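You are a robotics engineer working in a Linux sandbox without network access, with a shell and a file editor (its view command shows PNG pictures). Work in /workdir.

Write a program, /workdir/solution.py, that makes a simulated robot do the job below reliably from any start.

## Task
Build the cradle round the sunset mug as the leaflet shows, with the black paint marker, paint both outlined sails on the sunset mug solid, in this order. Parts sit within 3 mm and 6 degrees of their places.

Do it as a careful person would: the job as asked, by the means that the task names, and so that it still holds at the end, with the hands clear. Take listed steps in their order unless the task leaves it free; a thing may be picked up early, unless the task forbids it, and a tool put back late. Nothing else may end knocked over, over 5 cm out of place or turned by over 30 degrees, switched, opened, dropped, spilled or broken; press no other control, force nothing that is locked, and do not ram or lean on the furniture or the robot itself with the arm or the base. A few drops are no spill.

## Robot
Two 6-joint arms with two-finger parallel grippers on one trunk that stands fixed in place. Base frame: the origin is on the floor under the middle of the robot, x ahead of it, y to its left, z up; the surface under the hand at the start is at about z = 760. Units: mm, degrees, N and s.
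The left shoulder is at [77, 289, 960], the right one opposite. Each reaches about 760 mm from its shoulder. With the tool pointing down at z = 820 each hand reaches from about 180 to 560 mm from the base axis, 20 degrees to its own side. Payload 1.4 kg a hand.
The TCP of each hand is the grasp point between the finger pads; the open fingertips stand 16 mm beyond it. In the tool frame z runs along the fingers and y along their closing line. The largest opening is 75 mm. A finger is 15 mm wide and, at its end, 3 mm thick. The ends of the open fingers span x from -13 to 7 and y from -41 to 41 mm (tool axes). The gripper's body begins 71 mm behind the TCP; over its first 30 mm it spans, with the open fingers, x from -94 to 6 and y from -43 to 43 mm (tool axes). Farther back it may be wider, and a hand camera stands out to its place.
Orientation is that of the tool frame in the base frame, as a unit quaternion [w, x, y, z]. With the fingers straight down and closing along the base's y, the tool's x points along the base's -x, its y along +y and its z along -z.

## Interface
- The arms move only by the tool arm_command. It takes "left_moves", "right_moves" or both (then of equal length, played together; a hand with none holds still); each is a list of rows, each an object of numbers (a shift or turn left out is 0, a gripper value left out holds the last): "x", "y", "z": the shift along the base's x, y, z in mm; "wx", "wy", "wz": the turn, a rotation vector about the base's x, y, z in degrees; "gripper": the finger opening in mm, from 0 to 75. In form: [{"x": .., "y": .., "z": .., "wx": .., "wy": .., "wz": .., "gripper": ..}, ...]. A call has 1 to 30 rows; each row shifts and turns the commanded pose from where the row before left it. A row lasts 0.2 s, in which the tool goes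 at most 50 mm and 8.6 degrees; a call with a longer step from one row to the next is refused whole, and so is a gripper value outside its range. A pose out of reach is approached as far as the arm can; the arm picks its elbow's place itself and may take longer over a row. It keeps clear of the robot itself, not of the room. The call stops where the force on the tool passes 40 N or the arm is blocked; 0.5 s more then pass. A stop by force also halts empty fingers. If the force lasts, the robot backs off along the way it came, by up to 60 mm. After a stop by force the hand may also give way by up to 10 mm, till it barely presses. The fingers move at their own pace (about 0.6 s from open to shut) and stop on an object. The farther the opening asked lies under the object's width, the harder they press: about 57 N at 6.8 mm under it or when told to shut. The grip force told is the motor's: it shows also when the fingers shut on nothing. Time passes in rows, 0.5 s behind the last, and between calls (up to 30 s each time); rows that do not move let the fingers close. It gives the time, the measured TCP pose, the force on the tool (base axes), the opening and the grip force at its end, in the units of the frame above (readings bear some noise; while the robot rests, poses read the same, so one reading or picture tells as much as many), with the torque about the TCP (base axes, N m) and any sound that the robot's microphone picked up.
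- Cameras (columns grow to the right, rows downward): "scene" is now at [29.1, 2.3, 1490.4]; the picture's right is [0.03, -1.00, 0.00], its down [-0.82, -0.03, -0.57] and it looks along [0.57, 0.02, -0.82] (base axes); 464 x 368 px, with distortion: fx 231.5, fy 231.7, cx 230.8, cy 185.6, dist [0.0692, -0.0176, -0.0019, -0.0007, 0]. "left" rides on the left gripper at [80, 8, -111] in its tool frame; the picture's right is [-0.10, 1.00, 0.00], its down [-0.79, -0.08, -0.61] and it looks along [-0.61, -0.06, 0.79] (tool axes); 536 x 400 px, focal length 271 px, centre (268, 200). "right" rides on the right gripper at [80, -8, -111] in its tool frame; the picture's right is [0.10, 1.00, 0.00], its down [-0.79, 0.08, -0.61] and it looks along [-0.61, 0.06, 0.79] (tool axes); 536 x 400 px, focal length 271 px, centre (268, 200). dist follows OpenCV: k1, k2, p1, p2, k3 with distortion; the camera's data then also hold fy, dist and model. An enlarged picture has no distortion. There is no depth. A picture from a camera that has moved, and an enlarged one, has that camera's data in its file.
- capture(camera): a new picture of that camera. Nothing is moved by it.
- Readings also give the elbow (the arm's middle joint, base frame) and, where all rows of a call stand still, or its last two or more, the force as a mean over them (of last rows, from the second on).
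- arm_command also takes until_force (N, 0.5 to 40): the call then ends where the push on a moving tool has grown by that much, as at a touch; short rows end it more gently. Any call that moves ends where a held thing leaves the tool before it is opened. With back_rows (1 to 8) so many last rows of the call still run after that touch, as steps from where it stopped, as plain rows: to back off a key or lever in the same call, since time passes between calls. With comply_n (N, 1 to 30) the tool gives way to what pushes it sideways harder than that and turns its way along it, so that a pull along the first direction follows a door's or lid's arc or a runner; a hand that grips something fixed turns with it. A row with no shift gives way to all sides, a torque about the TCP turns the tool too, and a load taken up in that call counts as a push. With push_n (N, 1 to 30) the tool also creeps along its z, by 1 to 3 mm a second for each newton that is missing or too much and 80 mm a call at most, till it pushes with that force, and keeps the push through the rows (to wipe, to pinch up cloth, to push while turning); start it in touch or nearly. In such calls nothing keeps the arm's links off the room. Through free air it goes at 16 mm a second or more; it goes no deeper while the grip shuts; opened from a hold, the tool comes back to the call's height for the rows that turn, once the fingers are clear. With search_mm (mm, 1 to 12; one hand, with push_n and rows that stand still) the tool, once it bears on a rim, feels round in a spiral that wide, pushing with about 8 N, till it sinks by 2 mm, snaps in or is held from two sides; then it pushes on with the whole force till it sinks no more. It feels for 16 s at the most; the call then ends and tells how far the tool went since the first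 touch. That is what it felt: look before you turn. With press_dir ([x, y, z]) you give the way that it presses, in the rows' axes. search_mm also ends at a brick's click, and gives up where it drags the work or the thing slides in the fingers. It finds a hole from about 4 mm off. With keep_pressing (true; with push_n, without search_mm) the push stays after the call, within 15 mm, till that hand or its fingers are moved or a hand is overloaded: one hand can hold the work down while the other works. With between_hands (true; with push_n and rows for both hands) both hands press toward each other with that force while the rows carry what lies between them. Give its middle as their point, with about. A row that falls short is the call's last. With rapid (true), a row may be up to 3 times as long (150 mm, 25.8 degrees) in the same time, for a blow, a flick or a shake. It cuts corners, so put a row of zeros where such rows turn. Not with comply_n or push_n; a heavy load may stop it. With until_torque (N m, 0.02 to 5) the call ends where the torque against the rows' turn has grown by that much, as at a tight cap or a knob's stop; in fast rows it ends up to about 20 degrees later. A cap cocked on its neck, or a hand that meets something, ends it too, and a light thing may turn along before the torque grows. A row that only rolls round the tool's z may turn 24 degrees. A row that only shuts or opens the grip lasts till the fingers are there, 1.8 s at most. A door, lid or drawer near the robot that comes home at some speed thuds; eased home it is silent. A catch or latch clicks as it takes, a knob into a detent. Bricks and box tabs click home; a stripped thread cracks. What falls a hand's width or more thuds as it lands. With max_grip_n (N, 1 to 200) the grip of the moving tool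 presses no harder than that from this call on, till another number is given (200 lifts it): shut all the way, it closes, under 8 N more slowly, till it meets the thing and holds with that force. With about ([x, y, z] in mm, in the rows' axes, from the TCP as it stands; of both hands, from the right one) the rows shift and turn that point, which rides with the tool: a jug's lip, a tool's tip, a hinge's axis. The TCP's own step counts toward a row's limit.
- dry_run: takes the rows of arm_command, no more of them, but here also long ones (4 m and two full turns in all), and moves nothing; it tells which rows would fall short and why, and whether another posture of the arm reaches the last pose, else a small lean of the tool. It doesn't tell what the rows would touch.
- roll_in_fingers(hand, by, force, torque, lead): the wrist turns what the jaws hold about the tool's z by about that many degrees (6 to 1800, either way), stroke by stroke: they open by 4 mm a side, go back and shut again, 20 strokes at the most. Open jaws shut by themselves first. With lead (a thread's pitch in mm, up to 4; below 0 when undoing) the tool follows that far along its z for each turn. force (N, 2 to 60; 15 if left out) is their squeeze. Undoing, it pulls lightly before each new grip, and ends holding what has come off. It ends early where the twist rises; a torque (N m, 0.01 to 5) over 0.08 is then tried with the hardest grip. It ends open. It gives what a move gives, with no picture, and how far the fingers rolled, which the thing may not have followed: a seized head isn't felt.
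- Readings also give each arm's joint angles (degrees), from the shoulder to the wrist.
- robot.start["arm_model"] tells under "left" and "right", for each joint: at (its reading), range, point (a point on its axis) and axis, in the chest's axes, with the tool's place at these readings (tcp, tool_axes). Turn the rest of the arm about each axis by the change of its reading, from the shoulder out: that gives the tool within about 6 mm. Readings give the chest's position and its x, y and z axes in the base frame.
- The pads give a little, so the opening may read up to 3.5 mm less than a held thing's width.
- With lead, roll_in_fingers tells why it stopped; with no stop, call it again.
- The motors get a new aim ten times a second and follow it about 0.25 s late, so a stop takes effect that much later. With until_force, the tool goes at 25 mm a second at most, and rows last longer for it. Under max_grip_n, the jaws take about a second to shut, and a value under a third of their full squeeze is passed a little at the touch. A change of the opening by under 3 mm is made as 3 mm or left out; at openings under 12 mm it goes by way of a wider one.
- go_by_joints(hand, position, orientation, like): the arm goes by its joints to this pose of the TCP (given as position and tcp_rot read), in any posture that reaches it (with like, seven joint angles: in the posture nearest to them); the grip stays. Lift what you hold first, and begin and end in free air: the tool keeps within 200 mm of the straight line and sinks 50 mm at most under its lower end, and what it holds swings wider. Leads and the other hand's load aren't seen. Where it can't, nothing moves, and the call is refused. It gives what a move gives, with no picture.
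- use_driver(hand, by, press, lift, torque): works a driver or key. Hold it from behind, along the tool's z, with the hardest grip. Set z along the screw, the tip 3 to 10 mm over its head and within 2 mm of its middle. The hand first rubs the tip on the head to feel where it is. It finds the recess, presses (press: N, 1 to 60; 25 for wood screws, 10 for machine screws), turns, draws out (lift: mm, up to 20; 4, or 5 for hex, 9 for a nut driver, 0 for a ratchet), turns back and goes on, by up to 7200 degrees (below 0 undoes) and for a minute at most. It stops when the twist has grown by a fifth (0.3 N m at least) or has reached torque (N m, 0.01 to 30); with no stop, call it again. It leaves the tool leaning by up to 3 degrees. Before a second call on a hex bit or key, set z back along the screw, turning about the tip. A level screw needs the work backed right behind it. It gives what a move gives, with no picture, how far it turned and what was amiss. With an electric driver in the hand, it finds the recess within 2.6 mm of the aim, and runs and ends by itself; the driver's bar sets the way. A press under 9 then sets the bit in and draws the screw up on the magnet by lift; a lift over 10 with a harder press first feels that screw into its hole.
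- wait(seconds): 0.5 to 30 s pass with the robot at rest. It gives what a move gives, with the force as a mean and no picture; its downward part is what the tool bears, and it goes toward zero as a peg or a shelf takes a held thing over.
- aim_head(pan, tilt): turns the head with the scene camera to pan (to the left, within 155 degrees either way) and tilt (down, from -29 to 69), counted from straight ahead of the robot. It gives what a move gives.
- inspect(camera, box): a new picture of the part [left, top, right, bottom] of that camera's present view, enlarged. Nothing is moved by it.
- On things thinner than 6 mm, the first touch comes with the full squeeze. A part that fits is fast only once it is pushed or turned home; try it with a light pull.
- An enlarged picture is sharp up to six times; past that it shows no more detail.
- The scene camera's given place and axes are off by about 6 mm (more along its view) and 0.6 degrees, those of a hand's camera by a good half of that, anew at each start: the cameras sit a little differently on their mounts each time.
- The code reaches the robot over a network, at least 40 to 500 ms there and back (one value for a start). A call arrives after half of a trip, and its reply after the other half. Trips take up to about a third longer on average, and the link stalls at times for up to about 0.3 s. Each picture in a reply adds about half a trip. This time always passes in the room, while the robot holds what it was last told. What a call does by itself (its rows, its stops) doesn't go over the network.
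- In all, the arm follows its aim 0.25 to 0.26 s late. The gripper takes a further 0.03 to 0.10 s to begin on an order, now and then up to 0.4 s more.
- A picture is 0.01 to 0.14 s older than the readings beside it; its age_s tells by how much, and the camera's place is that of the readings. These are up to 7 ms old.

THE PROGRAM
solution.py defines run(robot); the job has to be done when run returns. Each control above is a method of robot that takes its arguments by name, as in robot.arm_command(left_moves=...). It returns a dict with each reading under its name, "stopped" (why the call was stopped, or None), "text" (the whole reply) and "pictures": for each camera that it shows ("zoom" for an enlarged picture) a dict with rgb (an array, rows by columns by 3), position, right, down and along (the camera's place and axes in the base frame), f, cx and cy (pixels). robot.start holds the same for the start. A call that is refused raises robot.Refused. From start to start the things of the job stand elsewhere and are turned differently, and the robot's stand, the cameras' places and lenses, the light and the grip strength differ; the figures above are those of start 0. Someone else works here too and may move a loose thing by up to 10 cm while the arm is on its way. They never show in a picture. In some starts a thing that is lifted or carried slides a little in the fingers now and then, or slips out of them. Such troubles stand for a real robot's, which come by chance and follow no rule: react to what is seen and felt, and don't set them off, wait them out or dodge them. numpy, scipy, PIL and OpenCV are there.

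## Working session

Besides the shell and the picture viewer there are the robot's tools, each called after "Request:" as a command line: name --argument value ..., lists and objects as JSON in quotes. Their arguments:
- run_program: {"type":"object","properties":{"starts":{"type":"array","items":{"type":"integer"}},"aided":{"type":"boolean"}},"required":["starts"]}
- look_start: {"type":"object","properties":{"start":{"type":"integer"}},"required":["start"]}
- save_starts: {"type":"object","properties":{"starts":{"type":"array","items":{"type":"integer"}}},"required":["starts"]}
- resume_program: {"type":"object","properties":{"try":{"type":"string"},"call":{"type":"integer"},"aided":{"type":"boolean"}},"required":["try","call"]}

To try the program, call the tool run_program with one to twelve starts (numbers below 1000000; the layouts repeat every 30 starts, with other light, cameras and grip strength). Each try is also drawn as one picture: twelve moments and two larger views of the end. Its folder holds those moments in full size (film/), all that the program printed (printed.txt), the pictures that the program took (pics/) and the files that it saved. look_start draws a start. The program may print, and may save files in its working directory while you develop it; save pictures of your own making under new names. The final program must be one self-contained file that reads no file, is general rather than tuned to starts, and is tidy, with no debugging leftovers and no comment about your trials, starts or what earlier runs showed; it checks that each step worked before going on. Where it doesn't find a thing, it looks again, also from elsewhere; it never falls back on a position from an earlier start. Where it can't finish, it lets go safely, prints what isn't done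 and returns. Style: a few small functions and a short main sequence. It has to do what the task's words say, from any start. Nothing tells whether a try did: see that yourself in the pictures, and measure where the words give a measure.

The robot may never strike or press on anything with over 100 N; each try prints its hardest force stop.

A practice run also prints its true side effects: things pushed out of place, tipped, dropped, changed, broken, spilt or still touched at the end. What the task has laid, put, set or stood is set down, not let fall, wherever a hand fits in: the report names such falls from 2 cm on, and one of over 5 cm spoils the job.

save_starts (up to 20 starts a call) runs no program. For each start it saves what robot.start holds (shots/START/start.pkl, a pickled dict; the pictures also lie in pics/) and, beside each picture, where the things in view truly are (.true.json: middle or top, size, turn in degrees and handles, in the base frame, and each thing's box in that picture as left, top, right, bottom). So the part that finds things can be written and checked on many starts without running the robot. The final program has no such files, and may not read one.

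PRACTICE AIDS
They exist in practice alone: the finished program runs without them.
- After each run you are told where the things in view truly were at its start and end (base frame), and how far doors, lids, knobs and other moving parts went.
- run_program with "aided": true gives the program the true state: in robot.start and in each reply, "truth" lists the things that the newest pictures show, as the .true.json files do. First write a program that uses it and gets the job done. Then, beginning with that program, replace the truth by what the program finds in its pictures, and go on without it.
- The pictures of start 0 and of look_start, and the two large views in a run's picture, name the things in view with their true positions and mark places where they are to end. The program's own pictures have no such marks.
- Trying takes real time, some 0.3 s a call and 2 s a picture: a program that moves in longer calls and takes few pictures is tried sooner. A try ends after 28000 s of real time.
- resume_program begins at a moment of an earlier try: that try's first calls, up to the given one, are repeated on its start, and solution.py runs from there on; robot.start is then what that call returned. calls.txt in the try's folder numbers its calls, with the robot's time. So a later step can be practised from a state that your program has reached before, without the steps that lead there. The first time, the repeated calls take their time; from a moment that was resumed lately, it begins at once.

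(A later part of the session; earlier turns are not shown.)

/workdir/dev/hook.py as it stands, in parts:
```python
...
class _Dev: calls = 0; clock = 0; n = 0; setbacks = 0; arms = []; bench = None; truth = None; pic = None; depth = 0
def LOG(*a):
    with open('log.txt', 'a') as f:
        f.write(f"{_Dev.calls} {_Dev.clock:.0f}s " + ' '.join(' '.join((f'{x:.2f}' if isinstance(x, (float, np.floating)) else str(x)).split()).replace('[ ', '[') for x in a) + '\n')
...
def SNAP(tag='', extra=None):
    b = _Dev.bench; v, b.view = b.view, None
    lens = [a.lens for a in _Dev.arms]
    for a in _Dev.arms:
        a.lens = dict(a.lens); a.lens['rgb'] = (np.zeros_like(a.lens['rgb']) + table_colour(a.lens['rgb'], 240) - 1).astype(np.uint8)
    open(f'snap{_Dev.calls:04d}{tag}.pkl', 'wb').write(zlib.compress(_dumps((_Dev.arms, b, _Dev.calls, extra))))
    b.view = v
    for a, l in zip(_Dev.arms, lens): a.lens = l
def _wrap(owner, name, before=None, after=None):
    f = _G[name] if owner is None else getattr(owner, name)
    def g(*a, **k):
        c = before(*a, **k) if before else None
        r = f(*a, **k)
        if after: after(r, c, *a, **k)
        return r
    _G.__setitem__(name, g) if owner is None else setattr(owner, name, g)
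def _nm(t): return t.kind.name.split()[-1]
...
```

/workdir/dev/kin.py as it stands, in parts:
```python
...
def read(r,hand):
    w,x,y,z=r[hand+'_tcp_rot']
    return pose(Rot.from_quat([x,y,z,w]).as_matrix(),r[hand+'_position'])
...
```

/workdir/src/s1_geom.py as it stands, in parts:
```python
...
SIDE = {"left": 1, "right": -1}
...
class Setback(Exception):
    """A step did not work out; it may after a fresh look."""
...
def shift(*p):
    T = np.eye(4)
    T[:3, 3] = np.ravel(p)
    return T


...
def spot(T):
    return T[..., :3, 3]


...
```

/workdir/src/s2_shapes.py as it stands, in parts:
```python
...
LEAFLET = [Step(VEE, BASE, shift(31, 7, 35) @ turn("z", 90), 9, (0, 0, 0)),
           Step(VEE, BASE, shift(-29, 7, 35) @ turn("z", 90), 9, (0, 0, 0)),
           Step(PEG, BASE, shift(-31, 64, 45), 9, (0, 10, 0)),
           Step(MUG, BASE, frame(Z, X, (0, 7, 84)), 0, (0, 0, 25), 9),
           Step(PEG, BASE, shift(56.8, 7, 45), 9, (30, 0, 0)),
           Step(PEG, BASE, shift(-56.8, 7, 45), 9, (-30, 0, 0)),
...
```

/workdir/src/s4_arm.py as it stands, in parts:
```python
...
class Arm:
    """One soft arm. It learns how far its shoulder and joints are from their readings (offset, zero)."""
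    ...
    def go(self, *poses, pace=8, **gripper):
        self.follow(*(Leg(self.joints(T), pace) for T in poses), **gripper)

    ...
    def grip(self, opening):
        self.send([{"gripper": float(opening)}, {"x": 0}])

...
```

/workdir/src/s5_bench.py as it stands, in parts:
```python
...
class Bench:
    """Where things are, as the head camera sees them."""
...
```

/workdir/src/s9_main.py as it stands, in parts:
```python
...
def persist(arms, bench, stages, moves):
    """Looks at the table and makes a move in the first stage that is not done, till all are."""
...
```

```bash
cd /workdir && cat src/s7_skills.py src/s9_main.py
```

```text
# ---------------------------------------------------------------- looking with a hand

def park(arm, bench):
    """Takes a hand out of the head camera's view, and the other's way."""
    pose = pointing((200, 560 * SIDE[arm.side], 1000), 60 * SIDE[arm.side], 10)
    if norm(gap(arm.pose, pose)) > 40:
        travel(arm, bench, pose, least_room=-20)


def view_from_above(arm, bench, thing, marks=()):
    """Takes the open hand to where its camera sees the thing best, and the marks if it can."""
    target, size = spot(thing.pose), thing.kind.radius
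    poses = np.array([pointing(target, arm.bearing(target), tilt, roll) @ shift(.15 * size + .6 * far, 0, -75 - size - far)
                      for tilt, roll, far in product((0, 12, 25, 37, 50), (0, -40, 40, -80, 80), (0, 60, 150))])
    costs = tool_costs(arm, poses, 75, bench.obstacles()) + norm(spot(poses) - target, axis=1) / 80
    costs += sum(.3 * blindness(poses @ arm.camera, mark, bench.but(bench.the(BASE))) for mark in marks) ** 2
    shown = np.array([len(shown_outline(thing.kind, thing.pose, spot(T @ arm.camera), 3, bench.but(thing))) for T in poses])
    if not np.isfinite(costs).any():
        raise Setback(f"the {thing.kind.name} is out of the {arm.side} hand's reach")
    travel(arm, bench, poses[np.argmin(costs - 3 * shown / (shown.max() + 1))], gripper=75)


def look_round(arms, bench, thing):
    """Whether a hand's camera finds what the head does not see, near where it belongs or where it was last."""
    for place in bench.seats(thing.kind)[::-1] + [thing.pose]:
        arm = arms[int(place[1, 3] < 0)]
        arm.offset = arm.calibrated_offset
        view_from_above(arm, bench, Thing(thing.kind, place))
        bench.view = thing.view = table_map([arm.look(apply(place, thing.kind.corners), 200)])
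        bench.search(thing)
        park(arm, bench)
        if not thing.lost:
            return True


def in_sight(arms, bench, kind):
    """The things of a kind that are not seated; neither the base nor all of them may be lost."""
    for needed in (BASE, kind):
        loose = [t for t in bench.things if t.kind is needed and not t.seat]
        if all(t.lost for t in loose) and not any(look_round(arms, bench, t) for t in loose):
            raise Setback(f"no {needed.name} in sight")
    return [t for t in loose if not t.lost]


def anchor(arm, thing, seen):
    """Makes arm and thing agree. The hand sees better how a small thing is turned, the head the base."""
    if thing.kind is BASE:
        arm.calibrate(seen, thing.pose)
    else:
        arm.offset = arm.offset + spot(thing.pose) - spot(seen)
        thing.pose = moved_to(seen, spot(thing.pose))


def readings(arm, bench, thing):
    """Ways in which a thing may lie: a score, the length of the edges found, and its pose for the head and the hand."""
    kind, others = thing.kind, bench.but(thing)
    turns = np.array([turn("z", a) @ thing.pose for a in range(-9, 10, 3)] + possible_turns(kind) * (kind not in (BASE, MUG)))
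    near = arm.look(thing.corners, 40 if kind is BASE else 30)
    #D _Dev.view = near; SNAP('e', (arm, thing))
    far_scores, far_rays = match_paints(kind, turns, bench.view, spot(thing.pose), 15, others)
    near_scores, near_rays = match_paints(kind, turns, near, spot(thing.pose), 16 + kind.radius / 4, others)
    for steady, tilt in ((True, 2 if kind in (BASE, MUG) else 1), (False, 5)):
        for k in best_distinct(kind, turns, (far_scores + near_scores) * (near_scores > .3) * (kind.steady(turns) == steady), 5):
            T = bench.rested(kind, turns[k], far_rays[k])
            seen = moved_to(T, near.eye + near_rays[k] * norm(spot(T) - near.eye))
            share, seen = best_fit(kind, seen, near, (3, 3, 4, tilt, tilt, 5), others + arm.hiders(), tries=15)
            T, far_score = bench.settle(thing, moved_to(seen, spot(T)), (9, 9, .01, .5, .5, 1))
            paints = [match_paints(kind, [P], view, spot(P), 0, others, 3)[0][0] for P, view in ((seen, near), (T, bench.view))]
            stays = kind.steady(T) or room(T[None], kind.points, bench.obstacles(thing)).min() < 6
            score = 2 * paints[0] + paints[1] + share + .5 * far_score + .3 * stays
            if share > .48 and score > 2.8:
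                yield score, share * len(shown_outline(kind, seen, near.eye, 1, others)), T, seen


def examine(arm, bench, thing):
    """Finds just how a thing lies, from the hand's picture and the head's together."""
    arm.offset, bench.view = arm.calibrated_offset, thing.view
    view_from_above(arm, bench, thing)
    if bench.in_socket(thing):
        return sight(arm, bench, thing)
    ways = list(readings(arm, bench, thing))
    if not ways:
        bench.lose(thing)
        raise Setback(f"the {thing.kind.name} is not where it was")
    _, _, T, seen = max(ways, key=lambda way: way[0] + .5 * np.log(way[1]))
    if thing.kind is not BASE:
        ray = unit(spot(T) - bench.view.eye)
        T = bench.rested(thing.kind, T, ray)
        rise = seen[2, 3] - T[2, 3]
        thing.pose = shift(ray * rise / ray[2] * (rise > 8)) @ T
    anchor(arm, thing, seen)


def refit(arm, bench, thing, doubt, axes=None):
    """The pose at which a new picture from the hand shows a thing that is about where it is thought to be."""
    shape, rider = (BOARD_WITH_PAD, PAD) if thing.kind is BOARD else (thing.kind, None)
    if thing.kind is BASE and arm.held and arm.held.kind is MUG:  # the mug hides too much of the base alone
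        shape, rider = BASE_WITH_VEES, VEE
    others = [t for t in bench.but(thing) if t.kind is not rider] + arm.hiders()
    if arm.held and arm.held.kind is not thing.kind:
        others.append(Thing(arm.held.kind, arm.pose @ arm.held.pose))
    view = arm.look(thing.corners, 14)
    outline = shown_outline(shape, thing.pose, view.eye, 1, others)[:, :3]
    if arm.held and view.inside(view.project(apply(thing.pose, outline))).sum() < shape.radius / 2:
        return thing.pose  # too little of it shows from here
    share, pose = best_fit(shape, thing.pose, view, doubt, others, axes)
    if share < .42:
        raise Setback(f"the {thing.kind.name} is not seen where it should be")
    return pose


def sight(arm, bench, thing):
    """Sets the arm right by a thing; by the board if that is the pad, which hardly shows against its socket."""
    if bench.in_socket(thing):
        seen = refit(arm, bench, bench.the(BOARD), (6, 6, 4, 1, 1, 1), thing.pose) @ SOCKET
    else:
        tilt, yaw = (.6, 1) if thing.kind is BASE else (1, 3) if thing.kind in (PEG, MARKER, MUG) else (2, 3)
        seen = refit(arm, bench, thing, (3, 3, 2, tilt, tilt, yaw))
    anchor(arm, thing, seen)


def gauge(arm, bench):
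    """Measures how the held thing sits between the fingers, unless something hides it."""
    held = Thing(arm.held.kind, arm.pose @ arm.held.pose)
    if not blindness((arm.pose @ arm.camera)[None], spot(held.pose), bench.but())[0]:
        doubt = (4, 1.5, 3, 7, 7, 7) if held.kind is MUG else (3, .5, 3, 1, 6, 1)
        arm.held.pose = inv(arm.pose) @ refit(arm, bench, held, doubt, arm.pose)


# ---------------------------------------------------------------- picking and placing

def over_table(tool, opening):
    """The tool drawn back along its fingers till their tips clear the table."""
    return tool @ shift(0, 0, max(0, .5 - heights(tool[None], fingertips(opening + 4)).min()) / tool[2, 2])


def grasp(arm, bench, thing, tool, width):
    """Closes the fingers on a thing; tool is the hand's pose in the thing's frame."""
    opening = min(width + 16, 75)
    back = shift(12 * Z - 16 * (thing.pose @ tool)[:3, 2])
    arm.grip(opening)
    travel(arm, bench, back @ thing.pose @ tool)
    sight(arm, bench, thing)
    goal, trim = over_table(thing.pose @ tool, opening), np.zeros(3)
    on_table = over_table(shift(-2 * Z) @ goal, opening)[2, 3] > goal[2, 3] - 1.9
    for _ in range(4):
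        arm.follow(*arm.run_up(shift(trim) @ back @ goal, shift(trim) @ goal))
        miss = spot(arm.pose) - spot(goal)
        #D LOG('   miss', miss, 'over', goal[2, 3] - (thing.pose @ tool)[2, 3], 'F', _Dev.last[arm.side + '_wrist_force'])
        error = norm(miss * (1, 1, .45 if on_table else .7))
        if not 2 < error < 8:
            break
        trim = np.maximum(trim - .8 * miss.clip(-3, 3), (-9, -9, -3))
    if error < 4:
        if on_table:
            arm.grip(width + 4)
            arm.follow(Leg(arm.joints(shift(-2 * Z) @ over_table(thing.pose @ tool, width + 4)), 3, -1.5 * Z))
        with suppress(Setback):  # the jolt of closing on a heavy thing may stop the call
            arm.grip(0)
    if not width - 4.5 < arm.opening < width + 1.3:
        #D LOG('   opening', arm.opening, 'of', width, 'error', error)
        arm.misses.append(goal)
        if arm.opening < 3:
            bench.lose(thing)
        let_go(arm)
        raise Setback(f"the fingers missed the {thing.kind.name}")


def pick(arm, bench, thing, grip):
    grasp(arm, bench, thing, grip.pick, grip.width)
    felt = inv(arm.pose) @ thing.pose @ grip.pick
    arm.held, thing.lost, thing.seat = Thing(thing.kind, shift(spot(felt) * (1, 0, 1)) @ inv(grip.hold)), True, None
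    arm.picked_at = arm.pose
    arm.go(shift(32 * Z) @ arm.pose, pace=4)
    gauge(arm, bench)


def let_go(arm, away=np.zeros(3)):
    """Eases off, opens a little and draws back."""
    arm.lean *= 0
    arm.follow(Leg(arm.joints(arm.pose)), laden=False)
    arm.held = None
    arm.grip(min(arm.opening + 12, 75))
    clear = shift(12 * Z - 14 * arm.pose[:3, 2] + .2 * away) @ arm.pose
    arm.go(clear, shift(12 * Z + .8 * away) @ clear, pace=5)


def set_down(arm, bench, thing, tool):
    travel(arm, bench, shift(20 * Z) @ tool)
    arm.follow(Leg(arm.joints(tool), 3), Leg(arm.joints(shift(-3 * Z) @ tool), .6, -(1 + thing.kind.weight / 2) * Z))
    thing.pose = arm.pose @ arm.held.pose
    let_go(arm)


def tool_for(arm, place):
    """The tool's pose that puts the held thing at place."""
    tool = place @ inv(arm.held.pose)
    joints = arm.joints(tool)
    if abs(joints - joints.clip(JOINT_LOW, JOINT_HIGH)).max() > 3 or heights(tool[None], WRIST_POINTS).min() < -3:
        raise Setback(f"the {arm.held.kind.name} sits askew in the fingers")
    return tool


def carry_to(arm, bench, thing, place):
    """Sets the held thing down on the table at this pose."""
    travel(arm, bench, tool_for(arm, shift(22 * Z) @ place))
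    gauge(arm, bench)
    set_down(arm, bench, thing, tool_for(arm, nearest_twin(thing.kind, place, arm.pose @ arm.held.pose)))


def nearest_twin(kind, place, pose):
    """Of the poses that look like place, the one turned least from pose."""
    twins = kind.twins if kind not in (PEG, MARKER) else np.array([T @ yaw for T in kind.twins[[0, -1]] for yaw in yaws(1)])
    return place @ twins[((place @ twins)[:, :3, :3] * pose[:3, :3]).sum((1, 2)).argmax()]


def aim_at_seat(arm, bench, step):
    """Looks at the base and at what takes the part, and gives the part's place."""
    sight(arm, bench, bench.the(BASE))
    host = bench.the(step.host)
    if host.kind is not BASE:
        host.pose = bench.seats(host.kind)[0]
        host.pose = refit(arm, bench, host, (.8, .8, .2, .6, .6, 1))
    return host.pose @ step.place


def insert(arm, bench, step, away):
    """Lands the held part lightly, sees how far off it is and tries again, till it sinks into its seat."""
    trim, depth = np.zeros(6), step.depth
    place = aim_at_seat(arm, bench, step)
    gauge(arm, bench)
    for attempt in range(16):
        place = nearest_twin(step.kind, place, arm.pose @ arm.held.pose)
        asked, held = shift(ring(.15 * attempt, 0, 16)[7 * attempt % 16] * (attempt > 3)) @ place, arm.held.pose
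        feint = step is MUG_ON_VEES and not attempt  # stops short, so that a handle that is off does not tip its peg
        over = tool_for(arm, shift((depth + 1 + 13 * feint) * Z) @ nudge(asked, trim))
        landing = arm.joints(shift(-4 * Z) @ over)
        arm.follow(*arm.run_up(shift(away / 4 + (HOVER - 4) * Z) @ over, over), Leg(landing, 3), Leg(landing, 3, -1.5 * Z))
        trim -= .8 * gap(arm.pose @ held, asked).clip(-4, 4) * (1, 1, 0, 0, 0, 1)
        seen = aim_at_seat(arm, bench, step)
        gauge(arm, bench)
        off = gap(arm.pose @ arm.held.pose, nearest_twin(step.kind, seen, place))
        #D LOG('  insert', attempt, 'off', off, 'trim', trim)
        home = off[2] < depth - 3.5 and norm(off[:2]) < 4 if depth else abs(off[:3] @ place[:3, 2]) < .5 + .2 * attempt
        if home and not feint:
            return arm.follow(Leg(arm.joints(shift(-(max(off[2], 0) + 1) * Z) @ arm.pose), 2, -3 * Z))
        place = seen
    raise Setback(f"the {step.kind.name} does not go into its seat")


def check_seat(arm, bench, thing, step):
    """Looks at how a part sits."""
    arm.offset = arm.calibrated_offset
    view_from_above(arm, bench, thing, apply(bench.the(BASE).pose, BASE_MARKS))
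    place = aim_at_seat(arm, bench, step)
    thing.pose, thing.seat = nearest_twin(thing.kind, place, thing.pose), None
    thing.pose = refit(arm, bench, thing, (2, 2, 1, 3, 3, 3))
    off = gap(thing.pose, nearest_twin(thing.kind, place, thing.pose))
    #D LOG('  sits', off)
    if norm(off[:3]) > step.play or norm(off[3:]) > 5.5:
        raise Setback(f"the {thing.kind.name} does not sit right")
    thing.seat = step


def seat(arm, bench, thing, step, place):
    """Puts the held part into its seat and lets go."""
    away, arm.offset = bench.the(BASE).pose[:3, :3] @ step.away, arm.calibrated_offset
    travel(arm, bench, tool_for(arm, shift(away + (step.depth + HOVER + 4) * Z) @ place))
    insert(arm, bench, step, away)
    thing.pose, thing.lost = arm.pose @ arm.held.pose, False
    let_go(arm, away * (1, 1, 0))
    check_seat(arm, bench, thing, step)


def mug_shift(bench):
    """How far the mug lies from its place, along its axis."""
    return (inv(bench.the(BASE).pose) @ bench.the(MUG).pose)[0, 3]


def push_mug(arm, bench, side, height):
    """Pushes on one end of the mug with shut fingers, harder and harder till it has slid to its place."""
    base, mug = bench.the(BASE), bench.the(MUG)
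    way = -side * base.pose[:3, 0]
    touch = base.pose @ shift(mug_shift(bench) + 57 * side, 7, height) @ frame(side * Y, -Z) @ turn("y", 12)
    arm.grip(0)
    travel(arm, bench, shift(30 * Z - 22 * way) @ touch)
    arm.go(shift(-12 * way) @ touch, touch, pace=3)
    force = 1
    while force < 7 and side * mug_shift(bench) > .4:
        force += np.clip(.12 * side * mug_shift(bench), .15, .4)
        arm.press(touch, force * way)
        sight(arm, bench, base)
        mug.pose = refit(arm, bench, mug, (2, 2, .3, .5, .5, .5))
        #D LOG('  push', force, mug_shift(bench), gap(arm.pose, touch))
    arm.go(shift(-12 * way) @ touch, shift(30 * Z - 22 * way) @ touch, pace=4)


def centre_mug(arms, bench):
    """Slides the mug midway between the end pegs' holes: pushed low, or over a peg that is in the way at its foot."""
    arm, mug = arms[1], bench.the(MUG)
    for _ in range(4):
        check_seat(arm, bench, mug, mug.seat)
        side = np.sign(mug_shift(bench))
        pegged = any(t.seat and side * t.seat.away[0] > 0 for t in bench.things)
        if abs(mug_shift(bench)) < (1.8 if pegged else 1.1) or pegged and side > 0:
            break
        push_mug(arm, bench, side, 99 if pegged else 57)
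    return True


def take(arms, bench, thing, plan_for):
    """Looks closely at a thing and picks it up; sets it down again unless the hold is final. Gives the plan."""
    arm, plan = None, plan_for(thing)
    for change_cost in (SET_DOWN_COST, np.inf):
        if plan.arm is not arm:
            arm = plan.arm
            park(arms[arm is arms[0]], bench)
            examine(arm, bench, thing)
            plan = plan_for(thing, first=arm, change_cost=change_cost)
    if not np.isfinite(plan.cost):
        bench.wrap_clutter(max(bench.flare - .025, .3))  # less margin each time, till the roomiest grip will do
        raise Setback(f"no way to take hold of the {thing.kind.name}")
    #D LOG('PICK', _nm(thing), arm.side, 'cost', plan.cost, 'w', plan.grip.width, 'gc', plan.grip.cost, 'final', plan.final, spot(thing.pose), 'tilt', np.degrees(np.arccos(-(thing.pose @ plan.grip.pick)[2, 2])), 'at', spot(plan.grip.pick).round(), 'q', arm.joints(thing.pose @ plan.grip.pick).round(), 'put', spot(plan.put))
    pick(arm, bench, thing, plan.grip)
    if not plan.final:
        carry_to(arm, bench, thing, plan.put)
    return plan


def put_aside(arm, bench, thing):
    """Lifts what the hand holds out of any seat and sets it down: at a clear place if it can, else where it came from."""
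    arm.follow(Leg(raised(arm, arm.joints(arm.pose), 25), 4))
    places = np.vstack(resting_poses(bench, thing)[:, None] @ thing.kind.twins)
    costs = tool_costs(arm, shift(2 * Z) @ places @ inv(arm.held.pose), arm.opening + 12, bench.obstacles())
    if np.isfinite(costs).any():
        with suppress(Setback):
            gauge(arm, bench)
            carry_to(arm, bench, thing, places[costs.argmin()])
    if arm.held:
        set_down(arm, bench, thing, arm.picked_at)


def next_step(arm, bench):
    """The leaflet's first step that is not done. Looks at parts that only seem to be in their places."""
    for step in LEAFLET:
        for thing in bench.but():
            if not (thing.seat or bench.seated(step)) and bench.near_seat(thing, step):
                with suppress(Setback):
                    check_seat(arm, bench, thing, step)
        if not bench.seated(step):
            return step


def add_part(arms, bench):
    """Makes one move toward the leaflet's next step; tells whether the cradle was complete."""
    step = next_step(arms[1], bench)
    if step is None:
        return True
    if step.away[0]:
        centre_mug(arms, bench)
    if step in (MUG_ON_VEES, FIRST_END_PEG) and bench.mug_in_cradle():  # its handle may have dragged the peg aslant
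        check_seat(arms[1], bench, bench.seated(HANDLE_PEG), HANDLE_PEG)
    covered = step in UNDER_MUG and bench.mug_in_cradle()
    if covered:  # the mug has to go back to the table first
        step, bench.the(MUG).seat = MUG_ON_VEES, None

    def plan_for(thing, **options):
        return plan_move(arms, bench, thing, *seat_costs(arms, bench, thing, step), direct=not covered, **options)

    def bother(thing):
        return min(plan_for(thing, by_table=False).cost, 30) + norm(spot(thing.pose) - spot(bench.the(BASE).pose)) / 25

    plan = take(arms, bench, min(in_sight(arms, bench, step.kind), key=bother), plan_for)
    if plan.final:
        seat(plan.arm, bench, plan.thing, step, plan.put)


def drag(arm, base, route):
    tool, force = inv(base.pose) @ arm.pose, np.zeros(3)
    for goal in route:
        for _ in range(4):
            way = between(base.pose, goal, int(norm(gap(goal, base.pose)) / 110) + 1)
            arm.follow(*(Leg(arm.joints(T @ tool), 12, force) for T in way))
            base.pose = arm.pose @ inv(tool)
            short = (spot(goal @ tool) - spot(arm.pose)) * (1, 1, 0)
            #D LOG('  drag', short, force, gap(base.pose, goal), arm.opening)
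            if norm(short) < 14:
                break
            force = (force + .12 * short).clip(-8, 8)
    let_go(arm)
    base.pose = shift(*spot(base.pose)[:2], TABLE) @ turn("z", gap(base.pose, np.eye(4))[5])


def fetch_base(arms, bench):
    """Draws the base near by its edge, or turns it to the work place by its middle; tells whether it was there."""
    arm, base = arms[1], in_sight(arms, bench, BASE)[0]
    place = work_place(arm, np.clip(arm.bearing(spot(base.pose)), -25, 25))
    off = gap(base.pose, place)
    if norm(off[:2]) < 25 and abs(off[5]) < 8 or any(t.seat for t in bench.things):
        return True
    examine(arm, bench, base)
    near = norm(off[:2]) < 130
    tools = np.array([base.pose, place][:1 + near])[:, None] @ BASE.grips.pick
    k = np.where((BASE.grips.width > 20) == near, grip_costs([arm], BASE, tools, bench.obstacles(base), 45 * Z).sum(0), np.inf).argmin()
    route = drag_route(arm, bench, BASE.grips.pick[k], near)
    grasp(arm, bench, base, BASE.grips.pick[k], BASE.grips.width[k])
    drag(arm, base, route)


def take_marker(arms, bench, direct):
    """Moves toward holding the marker nib first, in view of the hand's camera; tells whether it is so held."""
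    nib = inv(MARKER.grips.hold)[:, :3, 2]
    costs = np.where((nib[:, 0] > 0) & (nib[:, 2] > .4), 20 * abs(nib[:, 2] - .5), np.inf)

    def plan_for(thing, **options):
        return plan_move(arms[1:], bench, thing, costs, MARKER.grips.hold, direct=direct, **options)

    return take(arms, bench, in_sight(arms, bench, MARKER)[0], plan_for).final


# ---------------------------------------------------------------- the job

def clear_hands(arms, bench):
    for arm in arms:
        if arm.held:
            thing = next(t for t in bench.things if t.kind is arm.held.kind and t.lost)
            thing.pose = arm.pose @ arm.held.pose  # where to search if it has slipped out
            if arm.opening > 3:
                put_aside(arm, bench, thing)
        if arm.held or arm.squeeze > 5:
            let_go(arm)
        park(arm, bench)


def persist(arms, bench, stages, moves):
    """Looks at the table and makes a move in the first stage that is not done, till all are."""
    trouble = "it took too many moves"
    for _ in range(moves):
        try:
            clear_hands(arms, bench)
            bench.survey()
            if all(stage(arms, bench) for stage in stages):
                return
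        except (Setback, bench.robot.Refused) as setback:
            trouble = setback
            print("Trying again:", setback)
    raise Setback(trouble)


def calibrate(arms, bench):
    for arm in arms:
        if not arm.zero.any():
            examine(arm, bench, in_sight(arms, bench, BASE)[0])
            park(arm, bench)
    return True


def ready_marker(arms, bench):
    """Lays the marker out of the base's way, turned so that it can be taken nib first later."""
    if norm(spot(in_sight(arms, bench, MARKER)[0].pose)[:2] - MARKER_PLACE) < 80:
        return True
    take_marker(arms, bench, False)


def run(robot):
    arms, bench = [Arm(robot, side) for side in SIDE], Bench(robot)
    robot.aim_head(pan=0, tilt=60)
    undone = "the cradle is not complete and the sails are not painted"
    try:
        persist(arms, bench, (calibrate, ready_marker, fetch_base, add_part), 60)
        undone = "the sails are not painted solid"
        persist(arms, bench, (add_part, centre_mug, Sails().paint), 20)
        print("The cradle is built and both sails are painted solid.")
    except Setback as trouble:
        print(f"Not done: {undone} ({trouble}).")
    with suppress(Setback, robot.Refused):
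        clear_hands(arms, bench)
```

```bash
cd /workdir && cat src/s5_bench.py src/s4_arm.py
```

```text
# ---------------------------------------------------------------- the table and what is on it

FLAT = (9, 9, .001, .001, .001, 9)


def table_map(views):
    """Joins enlarged pictures into one that looks straight down, with 1 mm pixels on the table."""
    eye = views[0].eye
    y, x = np.meshgrid(np.arange(600, -600, -1.), np.arange(840, 195, -1.))
    total, weight = np.zeros(x.shape + (3,)) + 1e-3, np.zeros(x.shape + (1,)) + 1e-3
    for view in views:
        uv = view.project(np.dstack([x, y, 0 * x + TABLE]))
        share = np.minimum(uv, np.array(view.image.shape[1::-1]) - 1 - uv).min(2, keepdims=True).clip(0, 30)
        total, weight = total + share * sample(view.image, uv), weight + share
    return View(total / weight, frame(-X, -Z, eye), eye[2] - TABLE, (600 - eye[1], 840 - eye[0]))


def possible_turns(kind):
    """The ways a kind can rest, or lean on something."""
    leans = [turn(axis, a) for axis in "xy" for a in range(20, 180, 20)] if kind in (REST, PAD) else []
    return [yaw @ T for T in kind.rests + leans for yaw in yaws(15 if kind.radius < 50 else 5)]


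class Bench:
    """Where things are, as the head camera sees them."""

    def __init__(self, robot):
        self.robot, self.view, self.decoys = robot, None, []
        self.clutter, self.footprints, self.flare = [], [], .42
        self.things = [Thing(kind, shift(500, 0, TABLE), lost=True)
                       for kind in (BASE, BOARD, MUG, PEG, PEG, PEG, VEE, VEE, REST, PAD, MARKER)]

    def the(self, kind):
        return next(t for t in self.things if t.kind is kind)

    def but(self, *left_out):
        return [t for t in self.things if not t.lost and t not in left_out]

    def seats(self, kind):
        return [self.the(step.host).pose @ step.place for step in LEAFLET if step.kind is kind]

    def seated(self, step):
        return next((t for t in self.things if t.seat is step), None)

    def in_socket(self, thing):
        return thing.kind is PAD and norm(spot(thing.pose - self.the(BOARD).pose @ SOCKET)) < 12

    def near_seat(self, thing, step):
        return thing.kind is step.kind and norm(spot(thing.pose - self.the(step.host).pose @ step.place)) < 2 * step.play

    def mug_in_cradle(self):
        return self.near_seat(self.the(MUG), MUG_ON_VEES)

    def under_mug(self, thing):
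        return self.mug_in_cradle() and any(self.near_seat(thing, step) for step in UNDER_MUG)

    def obstacles(self, *left_out):
        return self.but(*left_out) + self.clutter + [Thing(PLATE, np.eye(4))]

    def survey(self):
        """Pictures the whole table anew and finds everything in it."""
        lens = self.robot.capture(camera="scene")["pictures"]["scene"]
        back = inv(picture_view(lens).pose)
        tiles = [apply(back, rect(325, 400, (x, y, TABLE))) for x in (355, 680) for y in (-400, 0, 400)]
        self.take_stock(table_map([picture_view(enlarge(self.robot, "scene", lens, tile, 20)) for tile in tiles]))

    def take_stock(self, view):
        """Searches for what is no longer where it was. A seated part in doubt is left for a hand to look at."""
        for thing in sorted(self.things, key=lambda t: not t.lost):
            self.view = thing.view = view
            if not (thing.lost or self.under_mug(thing) or self.recheck(thing)):
                thing.lost, thing.seat = not thing.seat, None
            if thing.lost:
                self.search(thing)
        if not self.clutter and len(self.but()) == len(self.things):
            self.find_clutter()

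    def put(self, thing, pose):
        """Notes a new pose; what sits in the base goes with it."""
        for rider in self.things if thing.kind is BASE else ():
            if rider.seat:
                rider.pose = pose @ inv(thing.pose) @ rider.pose
        thing.pose, thing.lost = pose, False
        if self.in_socket(thing):
            thing.pose = self.the(BOARD).pose @ SOCKET

    def lose(self, thing):
        """Notes that a hand did not find a thing where it seemed to be."""
        thing.lost = True
        self.decoys.append((thing, spot(thing.pose)))

    def recheck(self, thing):
        """Whether a thing still lies about where it did; less is asked of the cradle, where one part hides another."""
        pose, hits = fit(thing.kind, thing.pose, self.view, 5, FLAT, self.but(thing))
        if hits.mean() > .55 and not thing.seat:
            self.put(thing, pose)
        built = thing.seat or thing.kind is BASE and any(t.seat for t in self.things)
        hidden = len(hits) < min(40, .5 * len(shown_outline(thing.kind, pose, self.view.eye, 4.5, [])))
        return hidden or hits.mean() > (.3 if built else .55)

    def rested(self, kind, T, ray):
        """The pose on this ray of the head camera at which the shape just touches what is under it."""
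        for place in self.seats(kind):
            there = moved_to(T, self.view.eye + ray * (place[2, 3] - self.view.eye[2]) / ray[2])
            if norm(spot(there - place)) < 16 and (kind in (PAD, MUG) or norm(abs(T[2, :3]) - abs(place[2, :3])) < .25):
                return there
        slabs = [t for t in self.but() if t.kind in (BASE, BOARD) and kind.radius < 70]
        for height in range(24):
            level = TABLE + height - (kind.corners @ T[2, :3]).min(initial=0)
            T = moved_to(T, self.view.eye + ray * (level - self.view.eye[2]) / ray[2])
            inside = [(apply(inv(s.pose) @ T, kind.points), s.kind.solids[0].corners.max(0)) for s in slabs]
            if not any((abs(p) < top - (3, 3, .4)).all(1).any() for p, top in inside):
                break
        return T

    def unlikely(self, thing, place):
        """Counts against places far from where a thing was or belongs, and those where a hand did not find it."""
        homes = [thing.pose] + [self.the(BOARD).pose @ SOCKET] * (thing.kind is PAD)
        misses = sum(norm(self.view.project(p) - self.view.project(place)) < 30 for t, p in self.decoys if t is thing)
        return min(norm(place - spot(T)) for T in homes) / 1500 + .15 * misses

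    def likely_places(self, thing, others):
        """The middles of the patches that have about this thing's paints and size."""
        view, kind = self.view, thing.kind
        mask = sum(view.paint(p) * (1 - .6 * view.cover(others, p, 3)) for p in kind.paints if p != "white")
        mask = cv2.resize(mask, None, fx=.25, fy=.25, interpolation=cv2.INTER_AREA)
        size = np.median(kind.high - kind.low) / 10 + 1
        blobs = cv2.GaussianBlur(mask, (0, 0), size) - .7 * cv2.GaussianBlur(mask, (0, 0), 2 * size)
        v, u = np.nonzero((blobs == cv2.dilate(blobs, disc(int(size) + 1))) & (blobs > .04))
        places = view.on_level(np.c_[u, v] * 4 + 1.5, TABLE + 20)
        return places[np.argsort([self.unlikely(thing, p) for p in places] - blobs[v, u])[:6]]

    def settle(self, thing, T, doubt=FLAT):
        """Fits a thing near this pose; the score is the share of its edges found, less if it cuts into another."""
        kind, others = thing.kind, self.but(thing)
        T, hits = max((fit(kind, T, self.view, slack + kind.radius / 12, doubt, others) for slack in (3, 9)), key=lambda f: f[1].mean())
        cuts = any(kind.distance(apply(inv(T) @ t.pose, t.kind.points)).min() < -4 for t in others if t.kind.radius < 50)
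        return T, hits.mean() - .4 * cuts - any(norm(spot(T - t.pose)) < 8 for t in others)

    def search(self, thing):
        """Looks for a lost thing in all the ways it can rest."""
        kind, others, best = thing.kind, self.but(thing) + self.clutter, (.4, None)
        turns = np.array(possible_turns(kind) + self.seats(kind))
        for place in self.likely_places(thing, others):
            scores, rays = match_paints(kind, turns, self.view, place, .6 * kind.radius, others)
            scores -= .07 * (abs(turns[:, 2, :3]).max(1) < .99) + .2 * (kind.radius > 100) * (turns[:, :3, 0] @ thing.pose[:3, 0] < -.7)
            for k in best_distinct(kind, turns, scores - .31, 7):
                score = scores[k] - self.unlikely(thing, place)
                if score + .5 > best[0]:
                    T, edges = self.settle(thing, self.rested(kind, turns[k], rays[k]))
                    best = max(best, (score + .5 * edges, T), key=lambda b: b[0])
        if best[1] is not None:
            self.put(thing, best[1])

    def find_clutter(self):
        """Finds the footprints of everything else on the table, of low things and of tall ones."""
        view = self.view
        shade = cv2.GaussianBlur((view.tones[2] * 100 + 200).clip(0, 200).astype(np.uint8), (0, 0), .8)
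        mask = (cv2.Canny(shade, 14, 30, L2gradient=True) > 0) | (view.paint("white") < .5)
        mask = cv2.morphologyEx(mask * (1 - view.cover(self.things, grow=10)), cv2.MORPH_CLOSE, disc(11))
        ground = view.on_level(np.dstack(np.meshgrid(*map(range, mask.shape[::-1]))), TABLE)
        shadows = view.cover(self.things, grow=22)
        for height in (14, 58):
            foot = cv2.morphologyEx(mask & sample(mask, view.project(ground + .8 * height * Z)), cv2.MORPH_OPEN, disc(height // 4 + 1))
            for contour in cv2.findContours(foot, cv2.RETR_EXTERNAL, cv2.CHAIN_APPROX_SIMPLE)[0]:
                rim = cv2.approxPolyDP(cv2.convexHull(contour), 1, True)[:, 0]
                if len(rim) > 2 and not shadows[tuple(rim.mean(0).astype(int)[::-1])]:
                    self.footprints.append((view.on_level(rim, TABLE), height))
        self.wrap_clutter(self.flare)

    def wrap_clutter(self, flare):
        """Takes the clutter for prisms that widen upward by flare, since things may overhang."""
        self.clutter, self.flare = [], flare
        for rim, height in self.footprints:
            top = rim + height * (1.2 * Z + flare * unit(rim - rim.mean(0)))
            self.clutter.append(Thing(Shape([([rim, top], "any")]), np.eye(4)))


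# ---------------------------------------------------------------- arms

LINKS = [((0, 0, 0), "z", 0), ((20, 0, 0), "y", 0), ((0, 0, 264), "y", -90), ((245, 0, 60), "y", 0),
         ((74, 0, 0), "z", 0), ((0, 0, 0), "x", 0)]
JOINT_LOW, JOINT_HIGH = np.array([(-110, -80, 30, -82, -68, -113), (110, 110, 168, 84, 68, 113)])
GIVE = np.degrees(1 / np.array([80e3, 80e3, 80e3, 10e3, 10e3, 10e3]))  # degrees per N mm
BACKLASH = np.array([.17, 0, 0, 0, 0, 0])
RUN_UP = np.array([.9, .7, .7, .7, 1.5, 1.5])
FINGER_POINTS, WRIST_POINTS = Shape([(FINGER, "black")]).skin(11), WRIST.skin(24)
Leg = namedtuple("Leg", "joints pace push", defaults=(25, np.zeros(3)))


def fingertips(opening):
    return np.array(list(product((-5.5, 6.5), (-opening / 2, opening / 2), [16])))


def hand_points(opening):
    finger = FINGER_POINTS + (0, opening / 2, 0)
    return np.vstack([finger, finger * (1, -1, 1), WRIST_POINTS])


def pointing(point, bearing, tilt=0, roll=0):
    """The tool at point, turned from straight down by tilt toward bearing."""
    return shift(point) @ turn("zyzy", bearing, -tilt, roll, 180)


def kalman(doubt, H, noise, surprise):
    """The change of a state that a surprising measurement calls for; shrinks its covariance in place."""
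    gain = doubt @ H.T @ inv(H @ doubt @ H.T + np.diag(np.square(noise)))
    doubt -= gain @ H @ doubt
    return gain @ surprise


def solve_joints(T, mount):
    x, y, z = (T[..., :3, k] for k in range(3))
    wrist = spot(T) - 166.3 * z - 44 * x - mount
    out = unit(wrist * (1, 1, 0))
    across = np.cross(Z, out)
    pitch = np.arctan2(-z[..., 2], (z * out).sum(-1))
    r, h = (wrist * out).sum(-1) - 20 - 74 * np.cos(pitch), wrist[..., 2] + 74 * np.sin(pitch)
    upper, lower, span = 264, np.hypot(245, 60), np.hypot(r, h)
    bend = np.arccos(np.clip((span ** 2 - upper ** 2 - lower ** 2) / (2 * upper * lower), -1, 1))
    shoulder = np.arctan2(r, h) - np.arctan2(lower * np.sin(bend), upper + lower * np.cos(bend))
    elbow = bend + np.arctan2(60, 245)
    return np.degrees(np.stack([np.arctan2(out[..., 1], out[..., 0]), shoulder, elbow, pitch - shoulder - elbow + np.pi / 2,
                                np.arcsin((z * across).sum(-1).clip(-1, 1)),
                                np.arctan2((x * across).sum(-1), (y * across).sum(-1))], -1))


class Arm:
    """One soft arm. It learns how far its shoulder and joints are from their readings (offset, zero)."""

    def __init__(self, robot, side):
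        self.robot, self.side = robot, side
        self.shoulder = np.array([60, 300 * SIDE[side], 960])
        self.offset = self.calibrated_offset = np.zeros(3)
        self.zero, self.held, self.picked_at, self.misses = np.zeros(6), None, None, []
        self.doubt = np.diag(np.square([8, 8, 4, .5, .6, .8, 2.5, 2.5, 2.5]))
        self.note(robot.start)
        self.friction, self.lean = np.array([.37, .55, .5, .35, .4, .4]), np.zeros(6)
        self.aim, self.drift = self.reading, np.zeros(6)
        self.unsure = np.diag(np.square([5, 5, 5, .6, .6, .6, .1, .2, .2, .15, .15, .15]))
        self.lens = robot.start["pictures"][side]
        self.camera = inv(self.reading) @ picture_view(self.lens).pose
        tips, view = fingers(self.opening + .5, FINGER[3:]), picture_view(self.lens, self.camera)
        self.camera = inv(best_fit(tips, np.eye(4), view, (4, 3, 4, .1, .1, .1), ())[1]) @ self.camera

    def note(self, reply):
        self.reading = shift(reply[self.side + "_position"])
        self.reading[:3, :3] = Rotation.from_quat(np.roll(reply[self.side + "_tcp_rot"], -1)).as_matrix()
        self.opening, self.squeeze = reply[self.side + "_gripper_width"], reply[self.side + "_grip_force"]

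    @property
    def pose(self):
        return self.pose_at(solve_joints(self.reading, self.shoulder) - BACKLASH * self.lean)

    def bearing(self, point):
        return np.degrees(np.arctan2(*(point - self.shoulder)[1::-1]))

    def joints(self, poses):
        return solve_joints(poses, self.shoulder + self.offset) - self.zero

    def chain(self, joints):
        """The reading at these joint angles, and each joint's place and axis."""
        T, places, axes = shift(self.shoulder), [], []
        for (link, axis, zero), angle in zip(LINKS, joints):
            T = T @ shift(link) @ turn(axis, angle + zero)
            places.append(spot(T))
            axes.append(T[:3, "xyz".index(axis)])
        return T @ shift(166.3, 0, -44) @ turn("y", 90), np.array(places), np.array(axes)

    def pose_at(self, joints):
        return shift(self.offset) @ self.chain(joints + self.zero)[0]

    def jacobian(self, joints, point):
        _, places, axes = self.chain(joints)
        return np.c_[np.radians(np.cross(axes, point - places)), axes].T

    def calibrate(self, seen, known):
        """Updates offset and zero so that what the hand's camera has seen lies where it is known to be."""
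        riding = inv(self.pose) @ seen
        H = np.c_[np.eye(6, 3), self.jacobian(self.joints(self.pose), spot(seen))]
        self.doubt += np.diag(np.square([1.5, 1.5, .8] + [.03] * 3 + [.1] * 3))
        self.zero = self.zero + kalman(self.doubt, H, [.1] * 3 + [.25] * 3, gap(known, seen))[3:]
        self.offset = self.calibrated_offset = self.offset + spot(known) - spot(self.pose @ riding)

    def strain(self, poses):
        """How awkward the poses are; infinite out of reach."""
        q = self.joints(poses)
        spare = np.minimum(q - JOINT_LOW, JOINT_HIGH - q)
        return np.where(spare.min(-1) > 0, np.exp(-spare.clip(0) / 8).sum(-1) + 3 * (1 + poses[..., 2, 2]), np.inf)

    def distrust(self, poses):
        """A cost for poses like those in which the fingers have missed before."""
        return sum(3 * (norm(spot(poses - T), axis=-1) < 20) * ((poses * T)[..., :3, :3].sum((-1, -2)) > 2.9) for T in self.misses)

    def steps(self, a, b, pace):
        apart = gap(self.chain(a)[0], self.chain(b)[0])
        return int(max(norm(apart[:3]), 6 * norm(apart[3:]), 6 * abs(a - b).max()) / pace) + 2

    def rows_to(self, aim, **gripper):
        """Rows that take the command to aim. They are rounded as the robot rounds them, so that no error builds up."""
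        step = gap(aim, self.aim)
        count = int(max(norm(step[:3]) / 49, norm(step[3:]) / 8.5)) + 1
        row = np.r_[np.round(step[:3] / count, 1), np.round(step[3:] / count, 2)]
        self.aim = nudge(self.aim, count * row)
        return [dict(zip(("x", "y", "z", "wx", "wy", "wz"), row.tolist()), **gripper)] * count

    def send(self, rows):
        for k in range(0, len(rows), 30):
            reply = self.robot.arm_command(**{self.side + "_moves": rows[k:k + 30]})
            self.note(reply)
            if reply["stopped"] or "short by" in reply["text"]:
                self.aim, self.drift = self.reading, np.zeros(6)
                raise Setback(f"the {self.side} arm {reply['stopped'] or 'fell short'}")

    def command_for(self, joints, push, laden):
        """The pose to ask for so that the arm gets to these joints against friction, its load and a push."""
        T, places, axes = self.chain(joints)
        torque = np.cross(spot(T) - places, push)
        if self.held and laden:
            torque += np.cross(spot(T @ self.held.pose) - places, self.held.kind.weight * Z)
        aim = nudge(self.chain(joints + self.lean * self.friction + GIVE * (torque * axes).sum(1))[0], self.drift)
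        return self.chain(solve_joints(aim, self.shoulder).clip(JOINT_LOW - 2, JOINT_HIGH + 2))[0]

    def follow(self, *legs, laden=True, **gripper):
        at, push, rows = self.joints(self.pose), np.zeros(3), []
        for leg in legs:
            start, more = at, []
            for share in np.sin(np.linspace(0, np.pi / 2, self.steps(start, leg.joints, leg.pace) + 1)[1:]) ** 2:
                last, at = at, start + share * (leg.joints - start)
                self.lean = np.clip(self.lean + (at - last) / .1, -1, 1)
                more += self.rows_to(self.command_for(at, push + min(1, 3 * share) * (leg.push - push), laden), **gripper)
            if len(rows) + len(more) > 30:
                self.send(rows)
                rows = []
            rows, push = rows + more, leg.push
        self.send(rows)

    def learn(self, wanted):
        """Updates drift and friction from where a move through free air came to rest."""
        H = np.c_[inv(self.jacobian(wanted, spot(self.reading))), np.diag(self.lean)]
        self.unsure += np.diag(np.square([.4, .4, .4, .04, .04, .04] + [.03] * 6))
        change = kalman(self.unsure, H, [.08, .15, .2, .2, .15, .2], (wanted - self.joints(self.pose)).clip(-2, 2))
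        self.drift, self.friction = self.drift + change[:6], (self.friction + change[6:]).clip(0, 1.5)

    def go(self, *poses, pace=8, **gripper):
        self.follow(*(Leg(self.joints(T), pace) for T in poses), **gripper)

    def press(self, pose, push):
        """Changes the command straight to one that pushes so at this pose."""
        self.send(self.rows_to(self.command_for(self.joints(pose), push, True)))

    def run_up(self, hover, goal):
        """Legs to goal by way of hover on which no joint turns back, so that friction acts alike each time."""
        a, b = self.joints(hover), self.joints(goal)
        return [Leg(a - RUN_UP * np.where(b - a < -.25, -1, 1) * np.where(abs(b - a) < .25, (1, 1, 1, 1, -1, 1), 1), 8), Leg(a, 6), Leg(b, 3)]

    def grip(self, opening):
        self.send([{"gripper": float(opening)}, {"x": 0}])

    def hiders(self):
        """What the hand itself puts into its camera's view."""
        return [Thing(fingers(self.opening), self.pose), Thing(PALM, self.pose)]

    def look(self, points, margin):
        """A picture of these points with a margin round them, enlarged as far as that allows."""
        camera = self.pose @ self.camera
        picture = enlarge(self.robot, self.side, self.lens, apply(inv(camera), points), margin)
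        return picture_view(picture, camera, self.lens)
```

```bash
cd /workdir/dev && python - <<'E'
s=open('hook.py').read()
s=s.replace("""    b = _Dev.bench; v, b.view = b.view, None
""","""    b = _Dev.bench; v, b.view = b.view, None
    tv = [(t, t.view) for t in b.things]
    for t in b.things: t.view = None
""").replace("""    b.view = v
    for a, l in zip""","""    b.view = v
    for t, w in tv: t.view = w
    for a, l in zip""")
open('hook.py','w').write(s)
E
grep -n "LEAFLET" ../src/s2_shapes.py -A12 | head -40
cat > x_drop.py <<'E'

_insert0 = insert
_dropped = set()
def insert(arm, bench, step, away):
    k = [s is step for s in LEAFLET].index(True)
    rng = np.random.default_rng(int(arm.robot.start['left_position'][0] * 10) + k)
    if k in DEV.get('drops', (1, 2, 4, 5, 6, 7)) and k not in _dropped and rng.random() < .7:
        _dropped.add(k)
        d = np.r_[rng.normal(0, 9, 2), rng.uniform(0, 15)]
        arm.go(shift(d) @ arm.pose)
        arm.grip(min(arm.opening + 14, 75))
        arm.go(shift(25 * Z) @ arm.pose)
        arm.grip(0)
        LOG('DROP', k, d, arm.opening)
        raise Setback('dropped on purpose')
    return _insert0(arm, bench, step, away)
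_wrap(None, 'look_round', None, lambda r, c, arms, bench, thing: LOG('LOOK ROUND', _nm(thing), r, spot(thing.pose)))
def experiment(robot):
    arms, bench = [Arm(robot, side) for side in SIDE], Bench(robot)
    robot.aim_head(pan=0, tilt=60)
    try:
        persist(arms, bench, (calibrate, ready_marker, fetch_base, add_part), 60)
        print('cradle done')
    except Setback as e:
        print('not done', e)
E
python mk.py setbacks=22 until=3500 exp=x_drop.py; cat x_short.py
```

```text
222:LEAFLET = [Step(VEE, BASE, shift(31, 7, 35) @ turn("z", 90), 9, (0, 0, 0)),
223-           Step(VEE, BASE, shift(-29, 7, 35) @ turn("z", 90), 9, (0, 0, 0)),
224-           Step(PEG, BASE, shift(-31, 64, 45), 9, (0, 10, 0)),
225-           Step(MUG, BASE, frame(Z, X, (0, 7, 84)), 0, (0, 0, 25), 9),
226-           Step(PEG, BASE, shift(56.8, 7, 45), 9, (30, 0, 0)),
227-           Step(PEG, BASE, shift(-56.8, 7, 45), 9, (-30, 0, 0)),
228-           Step(REST, BASE, shift(-12, -63, 46) @ turn("z", 90), 9, (0, -15, 0)),
229-           Step(PAD, REST, shift(0, 0, 36), 8, (0, -15, 0))]
230:UNDER_MUG, (HANDLE_PEG, MUG_ON_VEES, FIRST_END_PEG) = LEAFLET[:3], LEAFLET[2:5]
231:BASE_WITH_VEES, BOARD_WITH_PAD = BASE.carrying(VEE, [step.place for step in LEAFLET[:2]]), BOARD.carrying(PAD, [SOCKET])
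232-
233-FINGER = [rect(x1 - x0, thick, ((x0 + x1) / 2, thick / 2, z)) for z, x0, x1, thick in
234-          ((-71, -94, 8, 22), (-50, -94, 8, 22), (-34, -53, 7.5, 16), (-12, -32, 7, 7.5), (16, -6, 6.5, 2.8))]
235-PALM = Shape([(block(100, 86, -110, -66, -44), "black")])
236-WRIST = Shape([(loft, "black") for loft in (block(104, 96, -110, -62, -44), block(60, 60, -240, -110, -44),
237-                                            block(90, 30, -135, -119, 30), block(40, 46, -143, -103, 88))])
238-PLATE = Shape([(block(380, 900, 785, 878), "black")])
239-
240-
241-def fingers(opening, levels=FINGER):
242-    right = [level + (0, opening / 2, 0) for level in levels]
243-    return Shape([(right, "black"), ([level[::-1] * (1, -1, 1) for level in right], "black")])
def experiment(robot):
    def show(r): print([l for l in r['text'].split('\n') if not l.startswith(('right_', 'chest', 'head', 'left_w', 'left_g', 'left_e'))], [k for k in r if not k.startswith(('left','right'))], r['stopped'])
    show(robot.arm_command(left_moves=[{'z': 10}] * 14 + [{'z': -10}] * 14))
    show(robot.arm_command(left_moves=[{'z': -10}] * 3))
    show(robot.arm_command(left_moves=[{'x': 20}] * 15 + [{'x': -20}] * 15))
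    show(robot.arm_command(left_moves=[{'x': -10}] * 3))
```

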